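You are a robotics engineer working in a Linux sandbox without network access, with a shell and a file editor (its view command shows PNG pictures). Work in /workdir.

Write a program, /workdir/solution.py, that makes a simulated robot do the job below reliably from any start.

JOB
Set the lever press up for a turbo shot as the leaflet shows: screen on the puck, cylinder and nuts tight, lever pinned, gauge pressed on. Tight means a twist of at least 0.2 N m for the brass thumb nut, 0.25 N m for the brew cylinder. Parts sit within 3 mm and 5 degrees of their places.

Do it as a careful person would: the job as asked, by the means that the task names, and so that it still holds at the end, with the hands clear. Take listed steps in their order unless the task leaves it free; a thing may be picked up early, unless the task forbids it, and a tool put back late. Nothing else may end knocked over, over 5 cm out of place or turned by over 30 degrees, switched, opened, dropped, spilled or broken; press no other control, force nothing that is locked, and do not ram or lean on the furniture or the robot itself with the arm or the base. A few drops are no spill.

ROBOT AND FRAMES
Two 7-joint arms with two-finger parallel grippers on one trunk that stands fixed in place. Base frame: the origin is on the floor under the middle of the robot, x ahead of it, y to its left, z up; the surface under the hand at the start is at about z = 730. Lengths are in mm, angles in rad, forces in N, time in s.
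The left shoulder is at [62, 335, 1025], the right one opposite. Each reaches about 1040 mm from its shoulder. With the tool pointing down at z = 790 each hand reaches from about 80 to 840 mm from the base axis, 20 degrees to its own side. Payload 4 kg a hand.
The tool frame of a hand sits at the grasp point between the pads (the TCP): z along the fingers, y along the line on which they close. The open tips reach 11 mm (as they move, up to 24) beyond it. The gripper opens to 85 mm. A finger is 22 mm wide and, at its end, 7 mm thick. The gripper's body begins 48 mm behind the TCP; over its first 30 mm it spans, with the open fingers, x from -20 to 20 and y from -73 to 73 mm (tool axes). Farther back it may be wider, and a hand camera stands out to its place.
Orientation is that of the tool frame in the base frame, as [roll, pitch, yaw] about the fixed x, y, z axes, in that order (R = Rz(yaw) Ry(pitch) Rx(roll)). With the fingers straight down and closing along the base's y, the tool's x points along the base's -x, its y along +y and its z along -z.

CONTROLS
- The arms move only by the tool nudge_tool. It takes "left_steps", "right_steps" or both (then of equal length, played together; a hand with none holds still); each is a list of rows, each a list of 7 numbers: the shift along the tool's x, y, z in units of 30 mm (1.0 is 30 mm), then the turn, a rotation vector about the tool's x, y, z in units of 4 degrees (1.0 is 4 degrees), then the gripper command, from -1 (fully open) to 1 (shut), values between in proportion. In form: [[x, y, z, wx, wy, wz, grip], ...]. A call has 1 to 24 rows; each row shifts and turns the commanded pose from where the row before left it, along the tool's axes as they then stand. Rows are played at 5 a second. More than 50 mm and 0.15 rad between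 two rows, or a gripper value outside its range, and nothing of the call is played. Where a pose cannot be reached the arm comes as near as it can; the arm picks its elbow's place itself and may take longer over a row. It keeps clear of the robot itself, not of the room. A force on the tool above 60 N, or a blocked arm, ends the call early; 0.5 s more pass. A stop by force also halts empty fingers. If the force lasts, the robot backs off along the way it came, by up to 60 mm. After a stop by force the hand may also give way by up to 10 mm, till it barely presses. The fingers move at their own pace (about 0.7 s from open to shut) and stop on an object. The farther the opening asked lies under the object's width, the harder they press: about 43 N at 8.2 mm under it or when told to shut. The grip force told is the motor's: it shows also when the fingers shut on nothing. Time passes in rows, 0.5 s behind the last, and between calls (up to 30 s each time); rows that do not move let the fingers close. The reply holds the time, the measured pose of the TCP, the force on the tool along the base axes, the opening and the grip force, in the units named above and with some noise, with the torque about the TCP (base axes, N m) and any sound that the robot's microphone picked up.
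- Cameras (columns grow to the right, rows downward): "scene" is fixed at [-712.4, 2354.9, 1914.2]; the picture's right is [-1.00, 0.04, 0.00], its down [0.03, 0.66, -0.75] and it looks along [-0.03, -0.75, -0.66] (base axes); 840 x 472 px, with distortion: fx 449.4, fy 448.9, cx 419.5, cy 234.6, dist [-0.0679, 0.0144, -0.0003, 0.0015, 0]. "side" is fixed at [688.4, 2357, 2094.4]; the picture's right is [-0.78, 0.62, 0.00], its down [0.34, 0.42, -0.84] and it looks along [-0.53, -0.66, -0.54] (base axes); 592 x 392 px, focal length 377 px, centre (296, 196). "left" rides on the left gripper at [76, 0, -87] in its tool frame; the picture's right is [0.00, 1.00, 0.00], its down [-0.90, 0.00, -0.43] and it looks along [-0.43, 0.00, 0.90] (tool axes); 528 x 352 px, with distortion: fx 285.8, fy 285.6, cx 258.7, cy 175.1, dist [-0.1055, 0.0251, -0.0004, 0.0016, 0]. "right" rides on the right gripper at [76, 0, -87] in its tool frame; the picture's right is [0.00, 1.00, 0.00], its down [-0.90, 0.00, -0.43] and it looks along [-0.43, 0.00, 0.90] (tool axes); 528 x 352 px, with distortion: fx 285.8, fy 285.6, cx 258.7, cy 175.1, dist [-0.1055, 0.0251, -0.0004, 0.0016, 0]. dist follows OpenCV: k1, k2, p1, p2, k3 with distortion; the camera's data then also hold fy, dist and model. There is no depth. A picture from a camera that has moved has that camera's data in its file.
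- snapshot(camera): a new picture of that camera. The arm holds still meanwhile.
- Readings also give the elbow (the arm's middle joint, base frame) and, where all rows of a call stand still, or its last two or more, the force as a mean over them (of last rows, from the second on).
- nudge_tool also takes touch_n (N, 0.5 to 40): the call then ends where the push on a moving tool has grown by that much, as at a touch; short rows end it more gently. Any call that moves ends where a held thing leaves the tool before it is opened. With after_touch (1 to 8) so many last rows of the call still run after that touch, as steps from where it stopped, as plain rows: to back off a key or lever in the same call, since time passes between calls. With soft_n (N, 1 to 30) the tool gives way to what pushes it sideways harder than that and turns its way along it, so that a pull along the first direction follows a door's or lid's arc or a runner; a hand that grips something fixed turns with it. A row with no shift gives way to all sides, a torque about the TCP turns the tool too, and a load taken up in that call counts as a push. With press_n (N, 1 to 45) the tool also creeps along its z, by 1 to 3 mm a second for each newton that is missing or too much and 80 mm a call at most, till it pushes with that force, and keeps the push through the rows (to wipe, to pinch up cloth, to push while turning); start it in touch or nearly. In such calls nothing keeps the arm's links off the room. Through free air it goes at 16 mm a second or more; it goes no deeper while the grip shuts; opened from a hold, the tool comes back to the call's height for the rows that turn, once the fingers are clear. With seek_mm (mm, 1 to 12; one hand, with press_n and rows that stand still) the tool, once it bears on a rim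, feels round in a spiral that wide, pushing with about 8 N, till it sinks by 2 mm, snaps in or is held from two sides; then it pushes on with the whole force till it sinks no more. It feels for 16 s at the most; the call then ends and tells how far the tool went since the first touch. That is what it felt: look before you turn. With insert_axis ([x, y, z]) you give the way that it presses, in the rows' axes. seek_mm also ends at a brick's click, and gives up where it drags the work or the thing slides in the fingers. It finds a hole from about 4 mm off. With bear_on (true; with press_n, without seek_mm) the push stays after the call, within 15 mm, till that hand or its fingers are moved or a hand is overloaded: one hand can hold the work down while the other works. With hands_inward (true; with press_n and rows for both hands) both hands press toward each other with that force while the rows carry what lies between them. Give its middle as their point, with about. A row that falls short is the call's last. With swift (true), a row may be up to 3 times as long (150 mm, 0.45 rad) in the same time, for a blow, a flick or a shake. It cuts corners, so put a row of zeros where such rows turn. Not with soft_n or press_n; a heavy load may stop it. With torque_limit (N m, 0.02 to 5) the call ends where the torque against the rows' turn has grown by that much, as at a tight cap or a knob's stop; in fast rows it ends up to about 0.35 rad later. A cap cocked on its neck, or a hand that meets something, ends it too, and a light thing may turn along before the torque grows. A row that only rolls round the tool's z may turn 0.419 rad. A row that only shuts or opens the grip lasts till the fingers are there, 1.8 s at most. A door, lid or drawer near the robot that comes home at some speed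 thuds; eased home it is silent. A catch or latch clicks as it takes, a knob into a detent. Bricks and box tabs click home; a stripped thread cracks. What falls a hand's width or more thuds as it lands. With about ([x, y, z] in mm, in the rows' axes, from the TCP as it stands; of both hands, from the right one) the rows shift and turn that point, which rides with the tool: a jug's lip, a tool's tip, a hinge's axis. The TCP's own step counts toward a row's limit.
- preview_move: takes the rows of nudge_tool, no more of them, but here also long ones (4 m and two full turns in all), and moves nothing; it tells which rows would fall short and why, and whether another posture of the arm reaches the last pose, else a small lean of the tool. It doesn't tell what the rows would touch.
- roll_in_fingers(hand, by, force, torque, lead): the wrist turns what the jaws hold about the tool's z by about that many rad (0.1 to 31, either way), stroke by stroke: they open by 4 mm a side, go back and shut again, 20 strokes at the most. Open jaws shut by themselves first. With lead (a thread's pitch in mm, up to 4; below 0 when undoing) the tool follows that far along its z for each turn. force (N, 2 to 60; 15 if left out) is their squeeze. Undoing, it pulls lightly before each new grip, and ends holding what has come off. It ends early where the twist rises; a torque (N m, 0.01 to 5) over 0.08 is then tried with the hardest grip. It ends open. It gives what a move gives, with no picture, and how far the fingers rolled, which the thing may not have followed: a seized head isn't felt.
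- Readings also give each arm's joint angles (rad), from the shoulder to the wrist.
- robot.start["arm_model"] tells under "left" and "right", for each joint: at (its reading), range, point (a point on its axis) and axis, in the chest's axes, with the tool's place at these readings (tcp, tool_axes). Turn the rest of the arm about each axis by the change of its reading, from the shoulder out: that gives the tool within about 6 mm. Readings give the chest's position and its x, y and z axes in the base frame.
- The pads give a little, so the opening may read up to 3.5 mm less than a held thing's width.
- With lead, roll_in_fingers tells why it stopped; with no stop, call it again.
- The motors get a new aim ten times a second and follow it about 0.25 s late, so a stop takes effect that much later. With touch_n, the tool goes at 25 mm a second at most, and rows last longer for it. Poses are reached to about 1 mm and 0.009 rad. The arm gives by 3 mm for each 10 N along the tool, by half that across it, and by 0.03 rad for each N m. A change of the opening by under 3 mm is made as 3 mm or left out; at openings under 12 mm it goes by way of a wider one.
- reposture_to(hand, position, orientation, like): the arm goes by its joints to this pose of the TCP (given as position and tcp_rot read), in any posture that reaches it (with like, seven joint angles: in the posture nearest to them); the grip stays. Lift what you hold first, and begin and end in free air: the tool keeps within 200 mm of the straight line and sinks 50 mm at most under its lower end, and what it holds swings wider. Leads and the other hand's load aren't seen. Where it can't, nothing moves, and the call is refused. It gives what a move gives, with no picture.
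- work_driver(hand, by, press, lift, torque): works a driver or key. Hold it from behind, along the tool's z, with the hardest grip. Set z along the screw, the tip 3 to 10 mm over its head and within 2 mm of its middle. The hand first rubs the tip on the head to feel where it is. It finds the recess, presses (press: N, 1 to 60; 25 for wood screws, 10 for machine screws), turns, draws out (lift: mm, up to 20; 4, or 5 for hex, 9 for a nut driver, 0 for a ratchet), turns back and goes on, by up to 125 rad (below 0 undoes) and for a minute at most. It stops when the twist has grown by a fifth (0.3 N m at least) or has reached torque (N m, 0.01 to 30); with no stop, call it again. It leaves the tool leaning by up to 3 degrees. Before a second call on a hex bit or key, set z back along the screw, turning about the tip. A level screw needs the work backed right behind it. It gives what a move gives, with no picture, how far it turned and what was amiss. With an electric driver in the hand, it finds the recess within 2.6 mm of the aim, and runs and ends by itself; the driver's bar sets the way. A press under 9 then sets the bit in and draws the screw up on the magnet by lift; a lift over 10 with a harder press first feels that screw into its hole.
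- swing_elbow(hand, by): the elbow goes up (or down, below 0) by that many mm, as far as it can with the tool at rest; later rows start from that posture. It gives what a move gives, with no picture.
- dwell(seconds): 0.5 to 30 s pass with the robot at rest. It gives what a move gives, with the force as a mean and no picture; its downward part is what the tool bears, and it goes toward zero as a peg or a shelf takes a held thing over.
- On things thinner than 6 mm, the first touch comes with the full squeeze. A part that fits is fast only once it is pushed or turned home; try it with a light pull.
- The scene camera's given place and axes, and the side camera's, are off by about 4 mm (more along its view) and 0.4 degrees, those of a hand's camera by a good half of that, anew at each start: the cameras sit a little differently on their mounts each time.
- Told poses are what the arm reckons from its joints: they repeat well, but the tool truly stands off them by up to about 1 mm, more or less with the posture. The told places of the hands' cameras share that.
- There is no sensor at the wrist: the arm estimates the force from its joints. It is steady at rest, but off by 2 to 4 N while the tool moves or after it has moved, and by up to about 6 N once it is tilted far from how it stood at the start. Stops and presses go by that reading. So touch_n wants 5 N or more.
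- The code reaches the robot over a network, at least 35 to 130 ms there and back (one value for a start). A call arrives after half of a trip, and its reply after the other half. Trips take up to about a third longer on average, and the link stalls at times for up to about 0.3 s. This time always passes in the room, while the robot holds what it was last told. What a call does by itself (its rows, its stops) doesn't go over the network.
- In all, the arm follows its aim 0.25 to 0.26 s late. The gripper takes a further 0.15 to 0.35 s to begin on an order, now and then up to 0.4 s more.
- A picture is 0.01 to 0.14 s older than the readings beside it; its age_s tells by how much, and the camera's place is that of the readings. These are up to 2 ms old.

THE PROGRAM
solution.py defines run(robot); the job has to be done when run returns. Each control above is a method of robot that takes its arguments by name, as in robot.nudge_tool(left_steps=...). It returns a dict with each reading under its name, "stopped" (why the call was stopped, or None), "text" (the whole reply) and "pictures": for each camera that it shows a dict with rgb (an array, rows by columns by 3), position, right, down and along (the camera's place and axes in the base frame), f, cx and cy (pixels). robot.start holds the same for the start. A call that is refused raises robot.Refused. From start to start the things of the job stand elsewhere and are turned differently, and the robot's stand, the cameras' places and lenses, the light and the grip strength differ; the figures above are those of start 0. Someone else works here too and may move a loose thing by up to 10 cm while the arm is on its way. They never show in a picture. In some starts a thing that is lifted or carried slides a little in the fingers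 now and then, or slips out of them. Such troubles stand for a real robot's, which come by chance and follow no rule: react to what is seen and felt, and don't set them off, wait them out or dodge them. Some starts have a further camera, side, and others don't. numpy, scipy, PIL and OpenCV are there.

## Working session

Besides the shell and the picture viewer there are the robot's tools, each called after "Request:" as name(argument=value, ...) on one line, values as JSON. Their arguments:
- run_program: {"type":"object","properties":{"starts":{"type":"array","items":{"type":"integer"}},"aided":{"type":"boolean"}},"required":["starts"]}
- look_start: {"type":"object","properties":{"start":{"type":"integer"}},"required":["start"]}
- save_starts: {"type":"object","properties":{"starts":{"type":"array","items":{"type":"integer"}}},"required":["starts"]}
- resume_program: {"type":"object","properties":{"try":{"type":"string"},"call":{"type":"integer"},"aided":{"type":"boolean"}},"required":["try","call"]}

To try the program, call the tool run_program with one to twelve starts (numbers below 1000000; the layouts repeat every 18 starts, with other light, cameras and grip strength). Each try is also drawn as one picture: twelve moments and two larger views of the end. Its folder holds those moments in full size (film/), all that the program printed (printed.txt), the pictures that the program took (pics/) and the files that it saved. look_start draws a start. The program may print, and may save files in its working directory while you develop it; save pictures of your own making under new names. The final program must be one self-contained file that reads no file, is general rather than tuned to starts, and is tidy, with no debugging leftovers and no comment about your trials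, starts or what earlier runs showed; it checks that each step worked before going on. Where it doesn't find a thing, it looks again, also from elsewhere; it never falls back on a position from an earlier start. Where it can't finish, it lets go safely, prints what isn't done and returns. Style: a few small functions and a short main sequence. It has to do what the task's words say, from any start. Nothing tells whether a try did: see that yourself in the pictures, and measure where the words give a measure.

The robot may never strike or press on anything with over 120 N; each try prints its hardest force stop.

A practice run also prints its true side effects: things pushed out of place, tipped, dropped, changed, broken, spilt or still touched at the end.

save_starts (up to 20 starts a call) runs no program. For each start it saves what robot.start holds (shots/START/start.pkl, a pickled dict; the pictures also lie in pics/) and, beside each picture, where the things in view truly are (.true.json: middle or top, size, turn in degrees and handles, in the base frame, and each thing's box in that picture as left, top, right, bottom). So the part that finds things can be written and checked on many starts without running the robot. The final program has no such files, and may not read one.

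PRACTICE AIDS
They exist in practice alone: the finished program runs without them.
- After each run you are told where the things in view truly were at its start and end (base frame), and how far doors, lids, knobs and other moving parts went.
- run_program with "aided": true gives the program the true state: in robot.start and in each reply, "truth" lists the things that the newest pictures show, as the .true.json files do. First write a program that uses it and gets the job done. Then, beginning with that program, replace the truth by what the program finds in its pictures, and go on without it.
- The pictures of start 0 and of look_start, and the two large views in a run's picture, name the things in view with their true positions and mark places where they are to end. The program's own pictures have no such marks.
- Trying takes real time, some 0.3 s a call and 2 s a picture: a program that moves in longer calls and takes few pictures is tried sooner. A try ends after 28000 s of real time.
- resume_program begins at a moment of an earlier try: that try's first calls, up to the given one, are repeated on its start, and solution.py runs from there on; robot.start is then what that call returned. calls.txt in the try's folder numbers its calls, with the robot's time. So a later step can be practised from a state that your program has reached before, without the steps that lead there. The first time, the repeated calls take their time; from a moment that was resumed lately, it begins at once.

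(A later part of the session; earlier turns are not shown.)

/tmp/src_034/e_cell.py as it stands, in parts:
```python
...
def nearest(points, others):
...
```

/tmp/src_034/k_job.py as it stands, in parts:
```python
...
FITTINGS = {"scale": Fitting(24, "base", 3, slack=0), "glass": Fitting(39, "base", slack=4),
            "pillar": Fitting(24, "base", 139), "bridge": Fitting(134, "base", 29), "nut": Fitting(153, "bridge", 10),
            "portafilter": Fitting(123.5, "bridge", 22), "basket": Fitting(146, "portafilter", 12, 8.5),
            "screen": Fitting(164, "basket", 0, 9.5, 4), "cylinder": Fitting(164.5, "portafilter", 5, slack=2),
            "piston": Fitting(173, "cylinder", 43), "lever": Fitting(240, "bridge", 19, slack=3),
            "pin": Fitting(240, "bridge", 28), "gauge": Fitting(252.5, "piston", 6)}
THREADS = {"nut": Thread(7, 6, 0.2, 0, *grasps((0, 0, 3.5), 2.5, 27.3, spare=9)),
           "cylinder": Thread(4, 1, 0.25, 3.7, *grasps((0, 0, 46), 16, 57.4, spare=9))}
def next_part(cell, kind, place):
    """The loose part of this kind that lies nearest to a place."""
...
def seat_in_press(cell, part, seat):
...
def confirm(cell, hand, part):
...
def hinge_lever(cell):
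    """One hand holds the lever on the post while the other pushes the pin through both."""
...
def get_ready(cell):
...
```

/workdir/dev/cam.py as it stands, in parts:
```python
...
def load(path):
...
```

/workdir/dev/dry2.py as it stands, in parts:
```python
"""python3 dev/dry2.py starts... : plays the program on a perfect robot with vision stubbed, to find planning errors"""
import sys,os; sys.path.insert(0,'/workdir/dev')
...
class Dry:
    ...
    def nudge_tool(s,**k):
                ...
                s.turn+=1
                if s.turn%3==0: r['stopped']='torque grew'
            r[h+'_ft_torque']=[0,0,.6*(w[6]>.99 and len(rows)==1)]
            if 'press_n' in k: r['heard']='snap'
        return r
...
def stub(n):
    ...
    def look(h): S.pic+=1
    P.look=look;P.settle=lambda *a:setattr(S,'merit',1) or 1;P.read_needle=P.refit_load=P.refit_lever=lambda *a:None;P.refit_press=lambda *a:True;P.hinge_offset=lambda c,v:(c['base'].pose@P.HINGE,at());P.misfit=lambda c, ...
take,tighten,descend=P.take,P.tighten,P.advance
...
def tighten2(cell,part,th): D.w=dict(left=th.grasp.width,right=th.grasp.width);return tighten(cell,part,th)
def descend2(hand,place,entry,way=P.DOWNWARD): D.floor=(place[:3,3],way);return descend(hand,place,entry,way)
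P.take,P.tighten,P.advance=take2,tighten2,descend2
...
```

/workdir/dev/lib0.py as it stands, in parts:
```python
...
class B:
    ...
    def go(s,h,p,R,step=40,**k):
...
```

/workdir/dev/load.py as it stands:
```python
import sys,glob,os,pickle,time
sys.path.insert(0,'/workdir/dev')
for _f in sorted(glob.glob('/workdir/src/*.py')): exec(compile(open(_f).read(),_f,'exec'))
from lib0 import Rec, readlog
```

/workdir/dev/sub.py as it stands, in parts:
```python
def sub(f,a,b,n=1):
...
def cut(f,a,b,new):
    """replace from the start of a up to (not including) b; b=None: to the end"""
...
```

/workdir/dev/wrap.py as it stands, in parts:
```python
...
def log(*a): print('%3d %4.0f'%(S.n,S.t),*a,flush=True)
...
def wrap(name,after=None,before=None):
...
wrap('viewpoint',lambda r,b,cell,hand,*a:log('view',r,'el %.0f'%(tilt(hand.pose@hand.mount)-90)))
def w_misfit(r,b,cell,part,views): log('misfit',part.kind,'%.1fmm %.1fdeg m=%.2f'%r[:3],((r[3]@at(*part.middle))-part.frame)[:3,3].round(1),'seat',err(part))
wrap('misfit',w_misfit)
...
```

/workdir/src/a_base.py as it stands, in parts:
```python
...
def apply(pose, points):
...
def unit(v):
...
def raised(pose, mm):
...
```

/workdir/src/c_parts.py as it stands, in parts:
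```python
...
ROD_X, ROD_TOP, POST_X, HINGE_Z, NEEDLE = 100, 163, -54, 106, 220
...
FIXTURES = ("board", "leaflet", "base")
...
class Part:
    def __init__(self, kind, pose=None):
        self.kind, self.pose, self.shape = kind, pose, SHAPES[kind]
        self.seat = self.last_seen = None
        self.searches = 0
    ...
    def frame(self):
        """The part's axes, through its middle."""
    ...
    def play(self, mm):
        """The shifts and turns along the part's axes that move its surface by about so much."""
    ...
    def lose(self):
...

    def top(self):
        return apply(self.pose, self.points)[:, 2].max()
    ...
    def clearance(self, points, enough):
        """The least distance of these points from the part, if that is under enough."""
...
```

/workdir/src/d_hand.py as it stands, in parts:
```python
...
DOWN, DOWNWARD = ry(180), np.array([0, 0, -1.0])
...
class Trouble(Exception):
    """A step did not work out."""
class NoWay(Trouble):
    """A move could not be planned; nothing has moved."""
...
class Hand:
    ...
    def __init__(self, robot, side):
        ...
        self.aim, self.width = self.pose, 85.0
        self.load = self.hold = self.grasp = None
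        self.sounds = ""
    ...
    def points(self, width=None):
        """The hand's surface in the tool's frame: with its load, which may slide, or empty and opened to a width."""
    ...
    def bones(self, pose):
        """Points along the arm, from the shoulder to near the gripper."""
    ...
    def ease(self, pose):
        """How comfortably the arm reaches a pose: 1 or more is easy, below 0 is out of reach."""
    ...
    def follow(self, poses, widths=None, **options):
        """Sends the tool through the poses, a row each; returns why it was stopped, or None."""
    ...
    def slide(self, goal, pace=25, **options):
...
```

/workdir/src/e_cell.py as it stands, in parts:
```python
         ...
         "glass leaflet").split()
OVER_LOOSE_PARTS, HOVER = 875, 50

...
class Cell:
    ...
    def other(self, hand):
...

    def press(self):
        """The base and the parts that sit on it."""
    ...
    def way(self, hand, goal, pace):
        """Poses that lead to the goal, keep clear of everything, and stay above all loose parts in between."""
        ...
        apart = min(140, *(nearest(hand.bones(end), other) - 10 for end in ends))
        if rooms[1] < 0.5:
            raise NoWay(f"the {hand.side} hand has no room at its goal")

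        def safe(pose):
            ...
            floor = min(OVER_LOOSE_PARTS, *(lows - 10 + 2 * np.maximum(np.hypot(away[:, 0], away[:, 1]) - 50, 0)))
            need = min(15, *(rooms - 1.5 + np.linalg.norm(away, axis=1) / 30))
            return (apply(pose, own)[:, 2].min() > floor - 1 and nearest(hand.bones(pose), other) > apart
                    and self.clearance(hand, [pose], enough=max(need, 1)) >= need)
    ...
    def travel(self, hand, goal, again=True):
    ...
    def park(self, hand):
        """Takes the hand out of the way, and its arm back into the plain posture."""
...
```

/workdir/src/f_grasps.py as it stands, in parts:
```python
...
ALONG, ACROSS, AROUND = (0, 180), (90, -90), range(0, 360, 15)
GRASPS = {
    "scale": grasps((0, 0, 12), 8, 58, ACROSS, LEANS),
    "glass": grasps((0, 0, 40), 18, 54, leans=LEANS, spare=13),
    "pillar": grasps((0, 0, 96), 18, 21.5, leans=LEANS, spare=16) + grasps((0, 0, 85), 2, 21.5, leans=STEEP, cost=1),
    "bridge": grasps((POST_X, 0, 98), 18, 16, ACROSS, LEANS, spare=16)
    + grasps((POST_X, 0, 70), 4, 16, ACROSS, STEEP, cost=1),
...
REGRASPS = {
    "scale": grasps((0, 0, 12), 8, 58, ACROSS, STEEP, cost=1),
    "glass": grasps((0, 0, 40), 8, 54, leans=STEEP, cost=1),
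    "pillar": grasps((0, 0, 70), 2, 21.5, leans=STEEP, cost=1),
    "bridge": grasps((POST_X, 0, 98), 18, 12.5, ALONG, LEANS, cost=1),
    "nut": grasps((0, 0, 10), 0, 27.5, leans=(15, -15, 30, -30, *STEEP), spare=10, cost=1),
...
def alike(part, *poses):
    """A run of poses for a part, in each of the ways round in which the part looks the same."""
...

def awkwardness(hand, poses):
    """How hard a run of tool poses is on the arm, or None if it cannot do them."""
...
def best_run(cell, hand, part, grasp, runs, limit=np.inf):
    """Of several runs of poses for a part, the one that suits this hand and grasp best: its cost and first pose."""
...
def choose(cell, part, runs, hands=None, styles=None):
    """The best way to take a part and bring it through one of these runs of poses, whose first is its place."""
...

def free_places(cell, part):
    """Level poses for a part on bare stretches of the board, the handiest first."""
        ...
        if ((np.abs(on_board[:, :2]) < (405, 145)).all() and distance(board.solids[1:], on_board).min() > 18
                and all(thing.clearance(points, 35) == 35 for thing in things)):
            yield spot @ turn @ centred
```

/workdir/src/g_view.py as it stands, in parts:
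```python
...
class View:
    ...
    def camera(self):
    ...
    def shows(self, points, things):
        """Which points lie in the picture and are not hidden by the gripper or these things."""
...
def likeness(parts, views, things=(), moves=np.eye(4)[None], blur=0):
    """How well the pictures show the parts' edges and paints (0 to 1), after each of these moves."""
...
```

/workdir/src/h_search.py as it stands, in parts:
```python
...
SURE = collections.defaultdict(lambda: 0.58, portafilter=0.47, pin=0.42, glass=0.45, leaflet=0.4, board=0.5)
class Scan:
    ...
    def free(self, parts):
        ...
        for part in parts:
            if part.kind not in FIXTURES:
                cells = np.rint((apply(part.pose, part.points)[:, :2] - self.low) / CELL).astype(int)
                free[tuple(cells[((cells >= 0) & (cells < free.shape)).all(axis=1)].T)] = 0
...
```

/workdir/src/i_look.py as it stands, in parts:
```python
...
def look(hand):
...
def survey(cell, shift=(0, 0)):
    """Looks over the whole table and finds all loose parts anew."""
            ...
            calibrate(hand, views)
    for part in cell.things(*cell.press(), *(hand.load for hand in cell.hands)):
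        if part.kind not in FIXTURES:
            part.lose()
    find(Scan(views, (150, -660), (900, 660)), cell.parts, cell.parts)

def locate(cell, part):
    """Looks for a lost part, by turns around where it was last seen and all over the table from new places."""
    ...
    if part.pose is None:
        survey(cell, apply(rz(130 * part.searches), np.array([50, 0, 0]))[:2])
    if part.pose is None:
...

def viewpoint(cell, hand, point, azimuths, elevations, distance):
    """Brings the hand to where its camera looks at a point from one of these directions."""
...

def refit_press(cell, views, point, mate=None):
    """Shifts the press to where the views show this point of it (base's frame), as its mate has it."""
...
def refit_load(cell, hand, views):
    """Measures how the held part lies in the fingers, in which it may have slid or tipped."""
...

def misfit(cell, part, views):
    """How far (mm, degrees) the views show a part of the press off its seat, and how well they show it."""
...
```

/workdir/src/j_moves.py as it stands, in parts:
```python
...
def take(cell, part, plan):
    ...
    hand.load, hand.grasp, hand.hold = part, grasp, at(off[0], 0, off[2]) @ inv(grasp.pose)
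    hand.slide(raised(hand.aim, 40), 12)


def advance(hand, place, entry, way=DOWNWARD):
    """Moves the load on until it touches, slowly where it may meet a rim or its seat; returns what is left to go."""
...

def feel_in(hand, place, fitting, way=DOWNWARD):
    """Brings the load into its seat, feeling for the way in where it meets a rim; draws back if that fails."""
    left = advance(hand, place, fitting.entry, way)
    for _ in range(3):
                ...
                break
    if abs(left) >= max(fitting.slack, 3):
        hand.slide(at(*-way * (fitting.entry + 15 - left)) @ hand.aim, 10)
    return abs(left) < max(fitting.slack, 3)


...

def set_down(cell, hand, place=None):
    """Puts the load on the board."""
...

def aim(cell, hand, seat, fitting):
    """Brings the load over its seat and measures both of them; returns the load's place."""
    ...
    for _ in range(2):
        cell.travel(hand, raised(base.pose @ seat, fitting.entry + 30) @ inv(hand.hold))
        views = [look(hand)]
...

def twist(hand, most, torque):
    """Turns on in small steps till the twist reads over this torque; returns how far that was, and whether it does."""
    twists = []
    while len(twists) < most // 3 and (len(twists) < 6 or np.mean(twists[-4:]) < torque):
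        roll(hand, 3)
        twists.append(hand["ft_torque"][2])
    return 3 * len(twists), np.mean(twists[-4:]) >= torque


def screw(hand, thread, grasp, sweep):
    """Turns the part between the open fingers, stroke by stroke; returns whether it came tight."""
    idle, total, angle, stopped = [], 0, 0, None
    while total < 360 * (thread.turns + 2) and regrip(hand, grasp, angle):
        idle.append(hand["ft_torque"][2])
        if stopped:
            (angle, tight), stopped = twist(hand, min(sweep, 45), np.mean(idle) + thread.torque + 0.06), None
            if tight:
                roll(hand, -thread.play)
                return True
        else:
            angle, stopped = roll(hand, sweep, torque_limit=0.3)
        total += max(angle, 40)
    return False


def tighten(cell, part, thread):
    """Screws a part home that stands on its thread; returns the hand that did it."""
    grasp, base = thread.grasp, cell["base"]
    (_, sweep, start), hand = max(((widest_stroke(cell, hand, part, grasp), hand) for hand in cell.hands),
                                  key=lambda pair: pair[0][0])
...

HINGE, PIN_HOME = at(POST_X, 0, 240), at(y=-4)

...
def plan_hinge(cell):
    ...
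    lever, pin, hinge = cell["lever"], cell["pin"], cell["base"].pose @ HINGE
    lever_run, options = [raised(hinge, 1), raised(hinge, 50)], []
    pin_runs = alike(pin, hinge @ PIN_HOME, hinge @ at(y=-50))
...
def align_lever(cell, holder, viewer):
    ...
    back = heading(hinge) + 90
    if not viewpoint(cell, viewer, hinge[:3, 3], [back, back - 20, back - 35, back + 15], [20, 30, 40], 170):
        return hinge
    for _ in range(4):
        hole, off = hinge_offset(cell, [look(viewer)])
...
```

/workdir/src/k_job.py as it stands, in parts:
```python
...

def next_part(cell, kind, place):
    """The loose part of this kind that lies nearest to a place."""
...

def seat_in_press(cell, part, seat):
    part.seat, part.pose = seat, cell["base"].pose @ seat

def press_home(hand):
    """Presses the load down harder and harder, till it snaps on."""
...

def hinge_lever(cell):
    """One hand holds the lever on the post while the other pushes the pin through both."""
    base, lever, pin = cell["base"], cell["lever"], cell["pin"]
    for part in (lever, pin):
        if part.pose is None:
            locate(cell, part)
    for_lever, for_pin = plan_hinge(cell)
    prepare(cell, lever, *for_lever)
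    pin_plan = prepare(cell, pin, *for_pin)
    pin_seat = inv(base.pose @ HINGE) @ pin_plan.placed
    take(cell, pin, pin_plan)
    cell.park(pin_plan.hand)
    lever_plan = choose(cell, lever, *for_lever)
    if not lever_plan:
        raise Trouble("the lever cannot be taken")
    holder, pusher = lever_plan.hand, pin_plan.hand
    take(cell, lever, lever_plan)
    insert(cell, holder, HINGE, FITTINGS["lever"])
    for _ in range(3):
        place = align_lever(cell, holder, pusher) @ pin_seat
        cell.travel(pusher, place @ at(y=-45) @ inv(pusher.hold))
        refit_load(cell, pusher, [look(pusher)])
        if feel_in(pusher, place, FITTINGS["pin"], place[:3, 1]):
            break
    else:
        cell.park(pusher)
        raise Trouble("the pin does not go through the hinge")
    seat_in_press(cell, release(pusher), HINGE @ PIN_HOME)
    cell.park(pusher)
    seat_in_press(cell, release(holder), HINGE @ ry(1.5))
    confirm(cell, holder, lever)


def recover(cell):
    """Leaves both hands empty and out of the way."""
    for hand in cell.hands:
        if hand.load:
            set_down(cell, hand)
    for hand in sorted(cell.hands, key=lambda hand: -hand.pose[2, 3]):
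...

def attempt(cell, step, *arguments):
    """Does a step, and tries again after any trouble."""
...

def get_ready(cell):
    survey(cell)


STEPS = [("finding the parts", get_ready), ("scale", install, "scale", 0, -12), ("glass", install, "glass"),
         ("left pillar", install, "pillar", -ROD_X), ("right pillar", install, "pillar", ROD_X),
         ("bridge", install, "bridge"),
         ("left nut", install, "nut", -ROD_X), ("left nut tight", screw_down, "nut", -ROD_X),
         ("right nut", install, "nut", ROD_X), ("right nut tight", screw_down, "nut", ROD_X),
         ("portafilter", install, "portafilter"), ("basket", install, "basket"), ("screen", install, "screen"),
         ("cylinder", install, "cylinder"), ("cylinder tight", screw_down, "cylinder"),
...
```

```bash
cd /workdir; python3 - <<'E'
import sys; sys.path.insert(0,'dev')
from sub import *
# ---- grasps / places
sub('f_grasps.py','def awkwardness(','''def ways_down(part, place):
    """The poses from which a part may be lowered onto a place; the lever rolls flat by itself."""
    rolls = (0, 20, -20, 40, -40) if part.kind == "lever" else (0,)
    return [run for roll in rolls for run in alike(part, raised(place, 3) @ rx(roll))]


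def awkwardness(''')
sub('f_grasps.py','def free_places(','''def under_handle(cell, points):
    """Whether the portafilter's handle, once it is in the press, is in the way of a hand above these points."""
    x, y, _ = apply(inv(cell["base"].pose), points).T
    return ((np.abs(x) < 55) & (-185 < y) & (y < 0)).any()


def free_places(''')
sub('f_grasps.py','''                and all(thing.clearance(points, 35) == 35 for thing in things)):''','''                and all(thing.clearance(points, 35) == 35 for thing in things) and not under_handle(cell, points)):''')
# ---- cell
sub('e_cell.py','''    def press(self):''','''    def loose(self):
        """The parts that are known to lie about."""
        held = [hand.load for hand in self.hands]
        return [part for part in self.things(*held) if part.seat is None and part.kind not in FIXTURES]

    def press(self):''')
sub('e_cell.py','''            need = min(15, *(rooms - 1.5 + np.linalg.norm(away, axis=1) / 30))
''','''            away = np.linalg.norm(away, axis=1)
            need = min(15, *np.maximum(rooms - 1.5 + away / 30, np.minimum(rooms - 1.5 + away / 4, 0)))
''')
sub('e_cell.py','''        if rooms[1] < 0.5:
''','''        if rooms[1] < 0.5 or nearest(hand.bones(goal), other) < 110:
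''')
# ---- search
sub('h_search.py','            if part.kind not in FIXTURES:\n                cells','            if part.seat is None and part.kind not in FIXTURES:\n                cells')
sub('i_look.py','''    for part in cell.things(*cell.press(), *(hand.load for hand in cell.hands)):
        if part.kind not in FIXTURES:
            part.lose()
''','''    for part in cell.loose():
        part.lose()
''')
cut('i_look.py','def viewpoint(','def refit_press','''def viewpoint(cell, hand, point, azimuths, elevations, distance, unlike=()):
    """Brings the hand to where its camera looks at a point from one of these directions, and not as these views do."""
    poses = [at(*point) @ rz(azimuth) @ ry(90 + elevation) @ rz(roll) @ at(z=-distance) @ inv(hand.mount)
             for azimuth in azimuths for elevation in elevations for roll in (90, -90)]
    for pose in sorted(poses, key=lambda pose: gap(hand.pose, pose)[1]):
        new = all(unit(point - view.camera[:3, 3]) @ (pose @ hand.mount)[:3, 2] < 0.85 for view in unlike)
        if new and hand.ease(pose) > 0.2 and cell.clearance(hand, [pose]) > 15:
            with contextlib.suppress(NoWay):
                cell.travel(hand, pose)
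                return True
    return False


''')
cut('i_look.py','def misfit(',None,'''def misfit(cell, part, views, mm=1.5):
    """How well the views show a part of the press near its seat, how far off it (mm, degrees), and its pose."""
    seated, things = part.pose, cell.things(part)
    fit([part], views, part.frame, part.play(mm), things)
    found, merit, part.pose = part.pose, likeness([part], views, things)[0], seated
    return (merit, *gap(found @ at(*part.middle), part.frame), found)


def inspect(cell, hand, part):
    """Checks that a part sits in its seat, from several sides if in doubt; if it does not, it counts as loose."""
    views, enough = [], 0.6 * SURE[part.kind]
    while not views or len(views) < 3 and viewpoint(cell, hand, part.frame[:3, 3], AROUND[::2], (55, 70), 200, views):
        views.append(look(hand))
        refit_press(cell, views, (part.seat @ at(*part.middle))[:3, 3])
        merit, mm, degrees, found = near = misfit(cell, part, views)
        if merit > enough and mm < 2.8 and degrees < 4:
            return
    wide = misfit(cell, part, views, 6)
    merit, mm, degrees, found = wide if wide[0] > near[0] + 0.1 else near
    if merit < 0.7 * enough:
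        part.lose()
        raise Trouble(f"the {part.kind} is not in its seat")
    if mm > 4 or degrees > 6:
        part.seat, part.pose = None, found
        raise Trouble(f"the {part.kind} sits askew")
''')
# ---- moves
sub('j_moves.py','''    hand.slide(raised(hand.aim, 40), 12)
''','''    hand.origin = part.pose
    hand.slide(raised(hand.aim, 40), 12)
''')
sub('d_hand.py','self.load = self.hold = self.grasp = None','self.load = self.hold = self.grasp = self.origin = None')
cut('j_moves.py','def advance(','def feel_in(','''def advance(hand, place, entry, way=DOWNWARD, beyond=4):
    """Moves the load on until it touches, slowly where it may meet a rim or its seat; returns what is left to go."""
    goal, backs = place @ inv(hand.hold), [entry + 7]
    while backs[-1] > -beyond:
        backs.append(max(backs[-1] - (5 if 12 < backs[-1] < entry - 5 else 2), -beyond))
    poses = [at(*-way * back) @ goal for back in backs]
    if not hand.slide(poses[0], 5, touch_n=7):
        hand.follow(poses, touch_n=6)
    return (place - hand.load.pose)[:3, 3] @ way


''')
sub('j_moves.py','advance(hand, place, fitting.entry, way)','advance(hand, place, fitting.entry, way, 0 if hand.load.kind == "lever" else 5)')
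sub('j_moves.py','''    if abs(left) >= max(fitting.slack, 3):
        hand.slide(at(*-way * (fitting.entry + 15 - left)) @ hand.aim, 10)
    return abs(left) < max(fitting.slack, 3)
''','''    if not -4 < left < max(fitting.slack, 3):
        hand.slide(at(*-way * (fitting.entry + 20 - left)) @ hand.aim, 10)
        return False
    return True
''')
cut('j_moves.py','def set_down(','def aim(','''def set_down(cell, hand, places=()):
    """Puts the load down: at one of these places, or else at a free one, or else where it came from."""
    part, grasp = hand.load, hand.grasp._replace(pose=inv(hand.hold))
    for place in itertools.chain(places, free_places(cell, part), [hand.origin]):
        over = best_run(cell, hand, part, grasp, ways_down(part, place))[1]
        if over is not None:
            cell.travel(hand, raised(over, 35) @ grasp.pose)
            refit_load(cell, hand, [look(hand)])
            advance(hand, raised(over, -3), 3)
            release(hand).pose = place
            cell.park(hand)
            return
    raise NoWay(f"there is no place to put down the {part.kind}")


def move(cell, part, suits=lambda: True):
    """Moves a part to a free place that suits what is to come; returns whether a hand could do that."""
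    lying = part.pose
    styles = [grasp for grasp in GRASPS[part.kind] + REGRASPS[part.kind]
              if any(best_run(cell, hand, part, grasp, alike(part, lying))[1] is not None for hand in cell.hands)]
    for place in itertools.islice(free_places(cell, part), 400 if styles else 0):
        part.pose = place
        suited, part.pose = suits(), lying
        plan = suited and choose(cell, part, ways_down(part, place), None, styles)
        if plan:
            take(cell, part, plan)
            set_down(cell, plan.hand, [place])
            return True
    return False


def prepare(cell, part, runs, hands=None, styles=None):
    """A plan to bring a part through one of these runs; if there is none, it is first put somewhere handier."""
    if part.pose is None:
        locate(cell, part)
    planned = functools.partial(choose, cell, part, runs, hands, styles)
    plan = planned() or move(cell, part, planned) and planned()
    if not plan:
        part.lose()
        raise Trouble(f"no hand can take the {part.kind} as it lies")
    return plan


''')
sub('j_moves.py','raised(base.pose @ seat, fitting.entry + 30)','raised(base.pose @ seat, fitting.entry + OVER_SEAT)')
sub('e_cell.py','OVER_LOOSE_PARTS, HOVER = 875, 50','OVER_LOOSE_PARTS, OVER_SEAT, HOVER = 875, 36, 50')
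cut('j_moves.py','def twist(','def tighten(','''def twist(hand, most, torque):
    """Turns on in small steps till the twist reads over this torque; returns how far that was, and whether it does."""
    twists = []
    for _ in range(int(most // 3)):
        roll(hand, 3)
        twists.append(hand["ft_torque"][2])
        if len(twists) >= 4 and np.mean(twists[-4:]) > torque + 0.2 * (len(twists) < 6):
            return 3 * len(twists), True
    return 3 * len(twists), False


def screw(hand, thread, grasp, sweep):
    """Turns the part between the open fingers, stroke by stroke; returns whether it came tight."""
    idle, total, angle, stopped, tight_at = [], 0, 0, None, -np.inf
    while total < 360 * (thread.turns + 2) and regrip(hand, grasp, angle):
        idle.append(hand["ft_torque"][2])
        if stopped:
            (angle, tight), stopped = twist(hand, min(sweep, 45), np.mean(idle) + thread.torque + 0.06), None
            if tight and (total > 360 * thread.turns - 30 or total < tight_at + 100):
                roll(hand, -thread.play)
                return True
            tight_at = total if tight else tight_at
        else:
            angle, stopped = roll(hand, sweep, torque_limit=0.3)
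        total += max(angle, 20)
    return False


''')
sub('j_moves.py','''    if not viewpoint(cell, viewer, hinge[:3, 3], [back, back - 20, back - 35, back + 15], [20, 30, 40], 170):
        return hinge
''','''    beside = apply(hinge, np.array([-45, 0, 0]))
    if not viewpoint(cell, viewer, beside, [back, back - 20, back - 35, back + 15], [20, 30, 40, 50], 170):
        return hinge
''')
sub('j_moves.py','raised(hinge, 50)]','raised(hinge, 55)]')
# ---- job
cut('k_job.py','def next_part(','def seat_in_press','''def part_for(cell, kind, seat):
    """The part of this kind that is in a seat, or else the one outside of the press that lies nearest to it."""
    parts = [part for part in cell.parts if part.kind == kind and (part.seat is None or gap(part.seat, seat)[0] < 20)]
    return min(parts, key=lambda part: np.inf if part.pose is None else gap(part.pose, cell["base"].pose @ seat)[0])


''')
cut('k_job.py','def press_home(','def hinge_lever','''def confirm(cell, part, seat):
    """Sends the handier hand to look whether a part is in a seat."""
    seat_in_press(cell, part, seat)
    for hand in sorted(cell.hands, key=lambda hand: gap(hand.pose, part.pose)[0]):
        if viewpoint(cell, hand, part.frame[:3, 3], AROUND[::2], (60, 75), 200):
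            return inspect(cell, hand, part)
    raise NoWay(f"no camera gets a view of the {part.kind}")


def press_home(hand):
    """Presses the load down harder and harder, till it snaps on; returns whether it did."""
    hand.sounds = ""
    for force in (12, 17, 22, 28, 35, 43):
        if "snap" not in hand.sounds:
            hand.press(DOWNWARD, force)
    hand.follow([raised(hand.aim, 1)])
    return "snap" in hand.sounds


def install(cell, kind, x=0, y=0):
    """Brings a part to its seat in the press, and checks that it sits there."""
    fitting, base = FITTINGS[kind], cell["base"]
    seat = at(x, y, fitting.height)
    part, place = part_for(cell, kind, seat), base.pose @ raised(seat, fitting.drop)
    if part.seat is not None or part.pose is None and part.fell_near(place):
        return confirm(cell, part, seat)
    plan = prepare(cell, part, alike(part, raised(place, 1), raised(place, fitting.entry + OVER_SEAT)))
    hand, held_seat = plan.hand, inv(base.pose) @ raised(plan.placed, -1)
    take(cell, part, plan)
    insert(cell, hand, held_seat, fitting)
    if kind == "gauge" and not press_home(hand):
        hand.slide(raised(hand.aim, 25), 5)
        raise Trouble("the gauge does not snap on")
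    seat_in_press(cell, release(hand), seat)
    return inspect(cell, hand, part)


def screw_down(cell, kind, x=0):
    """Screws a part home, and checks that it has gone down."""
    thread, start = THREADS[kind], at(x, 0, FITTINGS[kind].height)
    part = part_for(cell, kind, start)
    seat_in_press(cell, part, raised(start, -thread.depth / 2))
    hand = tighten(cell, part, thread)
    seat_in_press(cell, part, raised(start, -thread.depth))
    inspect(cell, hand, part)


def clear_front(cell):
    """Moves the parts away that the portafilter's handle would cover."""
    for part in cell.loose():
        if part.kind != "portafilter" and under_handle(cell, part.frame[None, :3, 3]):
            move(cell, part)


def push_pin(cell, holder, pusher, seat):
    """Pushes the pin through the lever, which the other hand holds on the post."""
    for _ in range(3):
        holder.follow([holder.aim])
        place = align_lever(cell, holder, pusher) @ seat
        cell.travel(pusher, place @ at(y=-45) @ inv(pusher.hold))
        refit_load(cell, pusher, [look(pusher)])
        if feel_in(pusher, place, FITTINGS["pin"], place[:3, 1]):
            return
    raise Trouble("the pin does not go through the hinge")


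''')
cut('k_job.py','def hinge_lever','def attempt','''def hinge_lever(cell):
    """One hand holds the lever on the post while the other pushes the pin through both."""
    lever, pin = cell["lever"], cell["pin"]
    if pin.seat is not None:
        return confirm(cell, lever, HINGE @ DROOP)
    for part in (lever, pin):
        if part.pose is None:
            locate(cell, part)
    for_lever, for_pin = plan_hinge(cell)
    prepare(cell, lever, *for_lever)
    pin_plan = prepare(cell, pin, *for_pin)
    pusher, pin_seat = pin_plan.hand, inv(cell["base"].pose @ HINGE) @ pin_plan.placed
    take(cell, pin, pin_plan)
    cell.park(pusher)
    holder = cell.other(pusher)
    take(cell, lever, prepare(cell, lever, *for_lever))
    insert(cell, holder, HINGE, FITTINGS["lever"])
    try:
        push_pin(cell, holder, pusher, pin_seat)
    except Trouble:
        cell.park(pusher)
        holder.slide(raised(holder.aim, 50), 10)
        raise
    seat_in_press(cell, release(pusher), HINGE @ PIN_HOME)
    cell.park(pusher)
    seat_in_press(cell, release(holder), HINGE @ DROOP)
    return inspect(cell, holder, lever)


def recover(cell):
    """Leaves both hands empty and out of the way."""
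    for hand in sorted(cell.hands, key=lambda hand: (hand.load is not None, -gap(hand.pose, hand.home)[0])):
        if hand.load:
            set_down(cell, hand)
        cell.park(hand)


''')
cut('k_job.py','def get_ready','STEPS =','''def get_ready(cell):
    """Finds the board and the base, and whatever else shows."""
    for kind in ("board", "base"):
        if cell[kind].pose is None:
            locate(cell, cell[kind])


''')
sub('k_job.py','("portafilter", install, "portafilter"),','("room for the handle", clear_front), ("portafilter", install, "portafilter"),\n        ')
sub('j_moves.py','HINGE, PIN_HOME = at(POST_X, 0, 240), at(y=-4)','HINGE, PIN_HOME, DROOP = at(POST_X, 0, 240), at(y=-4), ry(1.5)')
sub('c_parts.py','    def top(self):','''    def fell_near(self, place):
        """Whether the part was lost over this place, and has not been looked for there."""
        over, self.over = self.over, None
        return over is not None and np.linalg.norm(over - place[:2, 3]) < 40

    def top(self):''')
sub('c_parts.py','self.seat = self.last_seen = None','self.seat = self.last_seen = self.over = None')
sub('d_hand.py','''            part.lose()
            raise Trouble(f"the {part.kind} slipped''','''            part.over = part.pose[:2, 3]
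            part.lose()
            raise Trouble(f"the {part.kind} slipped''')
sub('i_look.py','''        survey(cell, apply(rz(130 * part.searches), np.array([50, 0, 0]))[:2])''','''        survey(cell, apply(rz(130 * part.searches), np.array([50, 0, 0]))[:2] * (part.searches > 1))''')
s=open('dev/wrap.py').read()
s=s.replace("def w_misfit(r,b,cell,part,views): log('misfit',part.kind,'%.1fmm %.1fdeg m=%.2f'%r[:3],","def w_misfit(r,b,cell,part,views,mm=0): log('misfit' if len(views)<2 else 'Off %d %s'%(len(views),mm),part.kind,'%.1fmm %.1fdeg m=%.2f'%(r[1],r[2],r[0]),")
open('dev/wrap.py','w').write(s)
s=open('dev/dry2.py').read()
s=s.replace("P.misfit=lambda c,p,v:(0,0,1,p.pose)","P.misfit=lambda c,p,v:(1,0,0,p.pose)").replace("def descend2(hand,place,entry,way=P.DOWNWARD): D.floor=(place[:3,3],way);return descend(hand,place,entry,way)","def descend2(hand,place,entry,way=P.DOWNWARD,*a): D.floor=(place[:3,3],way);return descend(hand,place,entry,way,*a)").replace("s.turn%3==0","s.turn%2==0").replace("len(rows)==1)]","len(rows)==1)*1.5]")
open('dev/dry2.py','w').write(s)
E
STOP=1 bash dev/par.sh dev/dry2.py 0 1 2 3 4 5 7 8 10 11 12 13 15 71 | grep -v "^.* plan " | cut -c1-200
```

```text
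#### start 0
364  644 hinge lever right [105.  -0.  15.] 0.7 pin cost 0.0 lean 0 room 35 cpu 1.3
384  694 view True el 50
calls 408 t 743 pics 78 way cpu 10
#### start 1
291  508 set down pin [330.  96. 746.]
376  672 hinge lever right [100.  -0.  17.] 0.9 pin cost 0.3 lean 30 room 56 cpu 1.8
395  717 view True el 50
calls 420 t 775 pics 81 way cpu 11
#### start 2
365  641 hinge lever right [100.  -0.  17.] 0.9 pin cost 0.3 lean 30 room 56 cpu 1.9
384  684 view True el 50
calls 407 t 730 pics 78 way cpu 8
#### start 3
293  509 set down pin [414. 102. 747.]
378  671 hinge lever right [100.  -0.  17.] 0.9 pin cost 0.3 lean 30 room 56 cpu 2.1
390  694 set down lever [ 489. -259.  750.]
408  737 view True el 50
calls 431 t 784 pics 84 way cpu 10
#### start 4
367  658 hinge lever right [100.  -0.  17.] 0.9 pin cost 0.3 lean 30 room 56 cpu 2.2
379  684 set down pin [ 438. -177.  746.]
400  737 view True el 50
calls 424 t 786 pics 81 way cpu 13
#### start 5
219  370 set down nut [451. 126. 746.]
304  528 set down pin [372.  35. 747.]
389  691 hinge lever right [100.  -0.  17.] 0.9 pin cost 0.3 lean 30 room 56 cpu 1.9
407  734 view True el 50
calls 430 t 783 pics 84 way cpu 10
#### start 7
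293  509 set down pin [379.  99. 746.]
379  681 hinge lever right [100.  -0.  17.] 0.9 pin cost 0.3 lean 30 room 56 cpu 1.8
398  728 view True el 50
calls 422 t 779 pics 81 way cpu 8
#### start 8
363  643 hinge lever right [100.  -0.  17.] 0.9 pin cost 0.3 lean 30 room 56 cpu 2.1
382  687 view True el 50
calls 406 t 737 pics 78 way cpu 11
#### start 10
366  652 hinge lever left [90. -0. 16.] 1.0 pin cost 0.3 lean 45 room 29 cpu 1.7
387  705 view True el 20
calls 411 t 755 pics 78 way cpu 9
#### start 11
219  372 set down nut [411. 185. 746.]
377  672 hinge lever right [100.  -0.  17.] 0.9 pin cost 0.3 lean 30 room 56 cpu 1.5
397  719 view True el 50
calls 421 t 768 pics 81 way cpu 11
#### start 12
 90  194 set down nut [408. 211. 744.]
375  671 hinge lever right [100.  -0.  17.] 0.9 pin cost 0.3 lean 30 room 56 cpu 1.5
393  714 view True el 50
calls 417 t 764 pics 80 way cpu 11
#### start 13
 91  200 set down nut [361. 285. 745.]
377  676 hinge lever right [95. -0. 17.] 1.0 pin cost 0.3 lean 45 room 57 cpu 1.8
397  726 view True el 50
calls 420 t 774 pics 81 way cpu 11
#### start 15
371  660 hinge lever left [100.  -0.  17.] 0.9 pin cost 0.0 lean 30 room 56 cpu 2.2
383  686 set down lever [ 452. -226.  751.]
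396  715 set down pin [410. 134. 748.]
418  774 view True el 50
calls 441 t 818 pics 84 way cpu 13
#### start 71
363  633 hinge lever right [100.  -0.  17.] 0.9 pin cost 0.3 lean 30 room 56 cpu 2.0
375  662 set down pin [405.  88. 746.]
394  705 view True el 50
calls 417 t 750 pics 81 way cpu 9
```

```bash
cd /workdir; ls; wc -l src/*.py dev/wrap.py; cat solution.py; cat dev/sum.sh; ls runs | tail -8
```

```text
dev
pics
runs
shots
solution.py
src
start0
v
   78 src/a_base.py
  145 src/b_solid.py
  136 src/c_parts.py
  184 src/d_hand.py
  125 src/e_cell.py
  133 src/f_grasps.py
  217 src/g_view.py
  179 src/h_search.py
  146 src/i_look.py
  286 src/j_moves.py
  168 src/k_job.py
  101 dev/wrap.py
 1898 total
import sys; sys.path.insert(0,'/workdir/dev')
import wrap
def run(robot): wrap.run(robot)
#!/bin/bash
# sum.sh RUN : the unusual lines of a run's prints
for d in /workdir/runs/$1*; do echo "## $(basename $d) $(grep -c . $d/calls.txt) calls"; grep -E "Trouble|Not done|SHORT|HEARD|Error|find |set down|push 8|view |hinge lever|Off " $d/printed.txt | grep -v "HEARD snap" | cut -c1-${W:-170} | awk '{k=$0; sub(/^ *[0-9]+ +[0-9]+ /,"",k); if(c[k]++<2) print}' | head -${N:-25}; done
031_start71
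032_start71
033_start71
034_start18
034_start19
034_start20
034_start21
034_start22
```

```bash
cd /workdir; cat src/k_job.py
```

```text
# ---------------------------------------------------------------- the job

Fitting = collections.namedtuple("Fitting", "height mate entry drop slack", defaults=(0, 0, 2.5))
Thread = collections.namedtuple("Thread", "depth turns torque play grasp")
FITTINGS = {"scale": Fitting(24, "base", 3, slack=0), "glass": Fitting(39, "base", slack=4),
            "pillar": Fitting(24, "base", 139), "bridge": Fitting(134, "base", 29), "nut": Fitting(153, "bridge", 10),
            "portafilter": Fitting(123.5, "bridge", 22), "basket": Fitting(146, "portafilter", 12, 8.5),
            "screen": Fitting(164, "basket", 0, 9.5, 4), "cylinder": Fitting(164.5, "portafilter", 5, slack=2),
            "piston": Fitting(173, "cylinder", 43), "lever": Fitting(240, "bridge", 19, slack=3),
            "pin": Fitting(240, "bridge", 28), "gauge": Fitting(252.5, "piston", 6)}
THREADS = {"nut": Thread(7, 6, 0.2, 0, *grasps((0, 0, 3.5), 2.5, 27.3, spare=9)),
           "cylinder": Thread(4, 1, 0.25, 3.7, *grasps((0, 0, 46), 16, 57.4, spare=9))}


def part_for(cell, kind, seat):
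    """The part of this kind that is in a seat, or else the one outside of the press that lies nearest to it."""
    parts = [part for part in cell.parts if part.kind == kind and (part.seat is None or gap(part.seat, seat)[0] < 20)]
    return min(parts, key=lambda part: np.inf if part.pose is None else gap(part.pose, cell["base"].pose @ seat)[0])


def seat_in_press(cell, part, seat):
    part.seat, part.pose = seat, cell["base"].pose @ seat


def confirm(cell, part, seat):
    """Sends the handier hand to look whether a part is in a seat."""
    seat_in_press(cell, part, seat)
    for hand in sorted(cell.hands, key=lambda hand: gap(hand.pose, part.pose)[0]):
        if viewpoint(cell, hand, part.frame[:3, 3], AROUND[::2], (60, 75), 200):
            return inspect(cell, hand, part)
    raise NoWay(f"no camera gets a view of the {part.kind}")


def press_home(hand):
    """Presses the load down harder and harder, till it snaps on; returns whether it did."""
    hand.sounds = ""
    for force in (12, 17, 22, 28, 35, 43):
        if "snap" not in hand.sounds:
            hand.press(DOWNWARD, force)
    hand.follow([raised(hand.aim, 1)])
    return "snap" in hand.sounds


def install(cell, kind, x=0, y=0):
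    """Brings a part to its seat in the press, and checks that it sits there."""
    fitting, base = FITTINGS[kind], cell["base"]
    seat = at(x, y, fitting.height)
    part, place = part_for(cell, kind, seat), base.pose @ raised(seat, fitting.drop)
    if part.seat is not None or part.pose is None and part.fell_near(place):
        return confirm(cell, part, seat)
    plan = prepare(cell, part, alike(part, raised(place, 1), raised(place, fitting.entry + OVER_SEAT)))
    hand, held_seat = plan.hand, inv(base.pose) @ raised(plan.placed, -1)
    take(cell, part, plan)
    insert(cell, hand, held_seat, fitting)
    if kind == "gauge" and not press_home(hand):
        hand.slide(raised(hand.aim, 25), 5)
        raise Trouble("the gauge does not snap on")
    seat_in_press(cell, release(hand), seat)
    return inspect(cell, hand, part)


def screw_down(cell, kind, x=0):
    """Screws a part home, and checks that it has gone down."""
    thread, start = THREADS[kind], at(x, 0, FITTINGS[kind].height)
    part = part_for(cell, kind, start)
    seat_in_press(cell, part, raised(start, -thread.depth / 2))
    hand = tighten(cell, part, thread)
    seat_in_press(cell, part, raised(start, -thread.depth))
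    inspect(cell, hand, part)


def clear_front(cell):
    """Moves the parts away that the portafilter's handle would cover."""
    for part in cell.loose():
        if part.kind != "portafilter" and under_handle(cell, part.frame[None, :3, 3]):
            move(cell, part)


def push_pin(cell, holder, pusher, seat):
    """Pushes the pin through the lever, which the other hand holds on the post."""
    for _ in range(3):
        holder.follow([holder.aim])
        place = align_lever(cell, holder, pusher) @ seat
        cell.travel(pusher, place @ at(y=-45) @ inv(pusher.hold))
        refit_load(cell, pusher, [look(pusher)])
        if feel_in(pusher, place, FITTINGS["pin"], place[:3, 1]):
            return
    raise Trouble("the pin does not go through the hinge")


def hinge_lever(cell):
    """One hand holds the lever on the post while the other pushes the pin through both."""
    lever, pin = cell["lever"], cell["pin"]
    if pin.seat is not None:
        return confirm(cell, lever, HINGE @ DROOP)
    for part in (lever, pin):
        if part.pose is None:
            locate(cell, part)
    for_lever, for_pin = plan_hinge(cell)
    prepare(cell, lever, *for_lever)
    pin_plan = prepare(cell, pin, *for_pin)
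    pusher, pin_seat = pin_plan.hand, inv(cell["base"].pose @ HINGE) @ pin_plan.placed
    take(cell, pin, pin_plan)
    cell.park(pusher)
    holder = cell.other(pusher)
    take(cell, lever, prepare(cell, lever, *for_lever))
    insert(cell, holder, HINGE, FITTINGS["lever"])
    try:
        push_pin(cell, holder, pusher, pin_seat)
    except Trouble:
        cell.park(pusher)
        holder.slide(raised(holder.aim, 50), 10)
        raise
    seat_in_press(cell, release(pusher), HINGE @ PIN_HOME)
    cell.park(pusher)
    seat_in_press(cell, release(holder), HINGE @ DROOP)
    return inspect(cell, holder, lever)


def recover(cell):
    """Leaves both hands empty and out of the way."""
    for hand in sorted(cell.hands, key=lambda hand: (hand.load is not None, -gap(hand.pose, hand.home)[0])):
        if hand.load:
            set_down(cell, hand)
        cell.park(hand)


def attempt(cell, step, *arguments):
    """Does a step, and tries again after any trouble."""
    for _ in range(6):
        try:
            recover(cell)
            step(cell, *arguments)
            return True
        except Trouble as trouble:
            print(f"Trouble: {trouble}.")
    return False


def get_ready(cell):
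    """Finds the board and the base, and whatever else shows."""
    for kind in ("board", "base"):
        if cell[kind].pose is None:
            locate(cell, cell[kind])


STEPS = [("finding the parts", get_ready), ("scale", install, "scale", 0, -12), ("glass", install, "glass"),
         ("left pillar", install, "pillar", -ROD_X), ("right pillar", install, "pillar", ROD_X),
         ("bridge", install, "bridge"),
         ("left nut", install, "nut", -ROD_X), ("left nut tight", screw_down, "nut", -ROD_X),
         ("right nut", install, "nut", ROD_X), ("right nut tight", screw_down, "nut", ROD_X),
         ("room for the handle", clear_front), ("portafilter", install, "portafilter"),
         ("basket", install, "basket"), ("screen", install, "screen"),
         ("cylinder", install, "cylinder"), ("cylinder tight", screw_down, "cylinder"),
         ("piston", install, "piston"), ("lever and pin", hinge_lever), ("gauge", install, "gauge")]


def run(robot):
    cell = Cell(robot)
    for hand in reversed(cell.hands):
        hand.reposture(hand.home)
    for index, (_, step, *arguments) in enumerate(STEPS):
        if not attempt(cell, step, *arguments):
            print("Not done:", ", ".join(name for name, *_ in STEPS[index:]))
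            break
    attempt(cell, recover)
```

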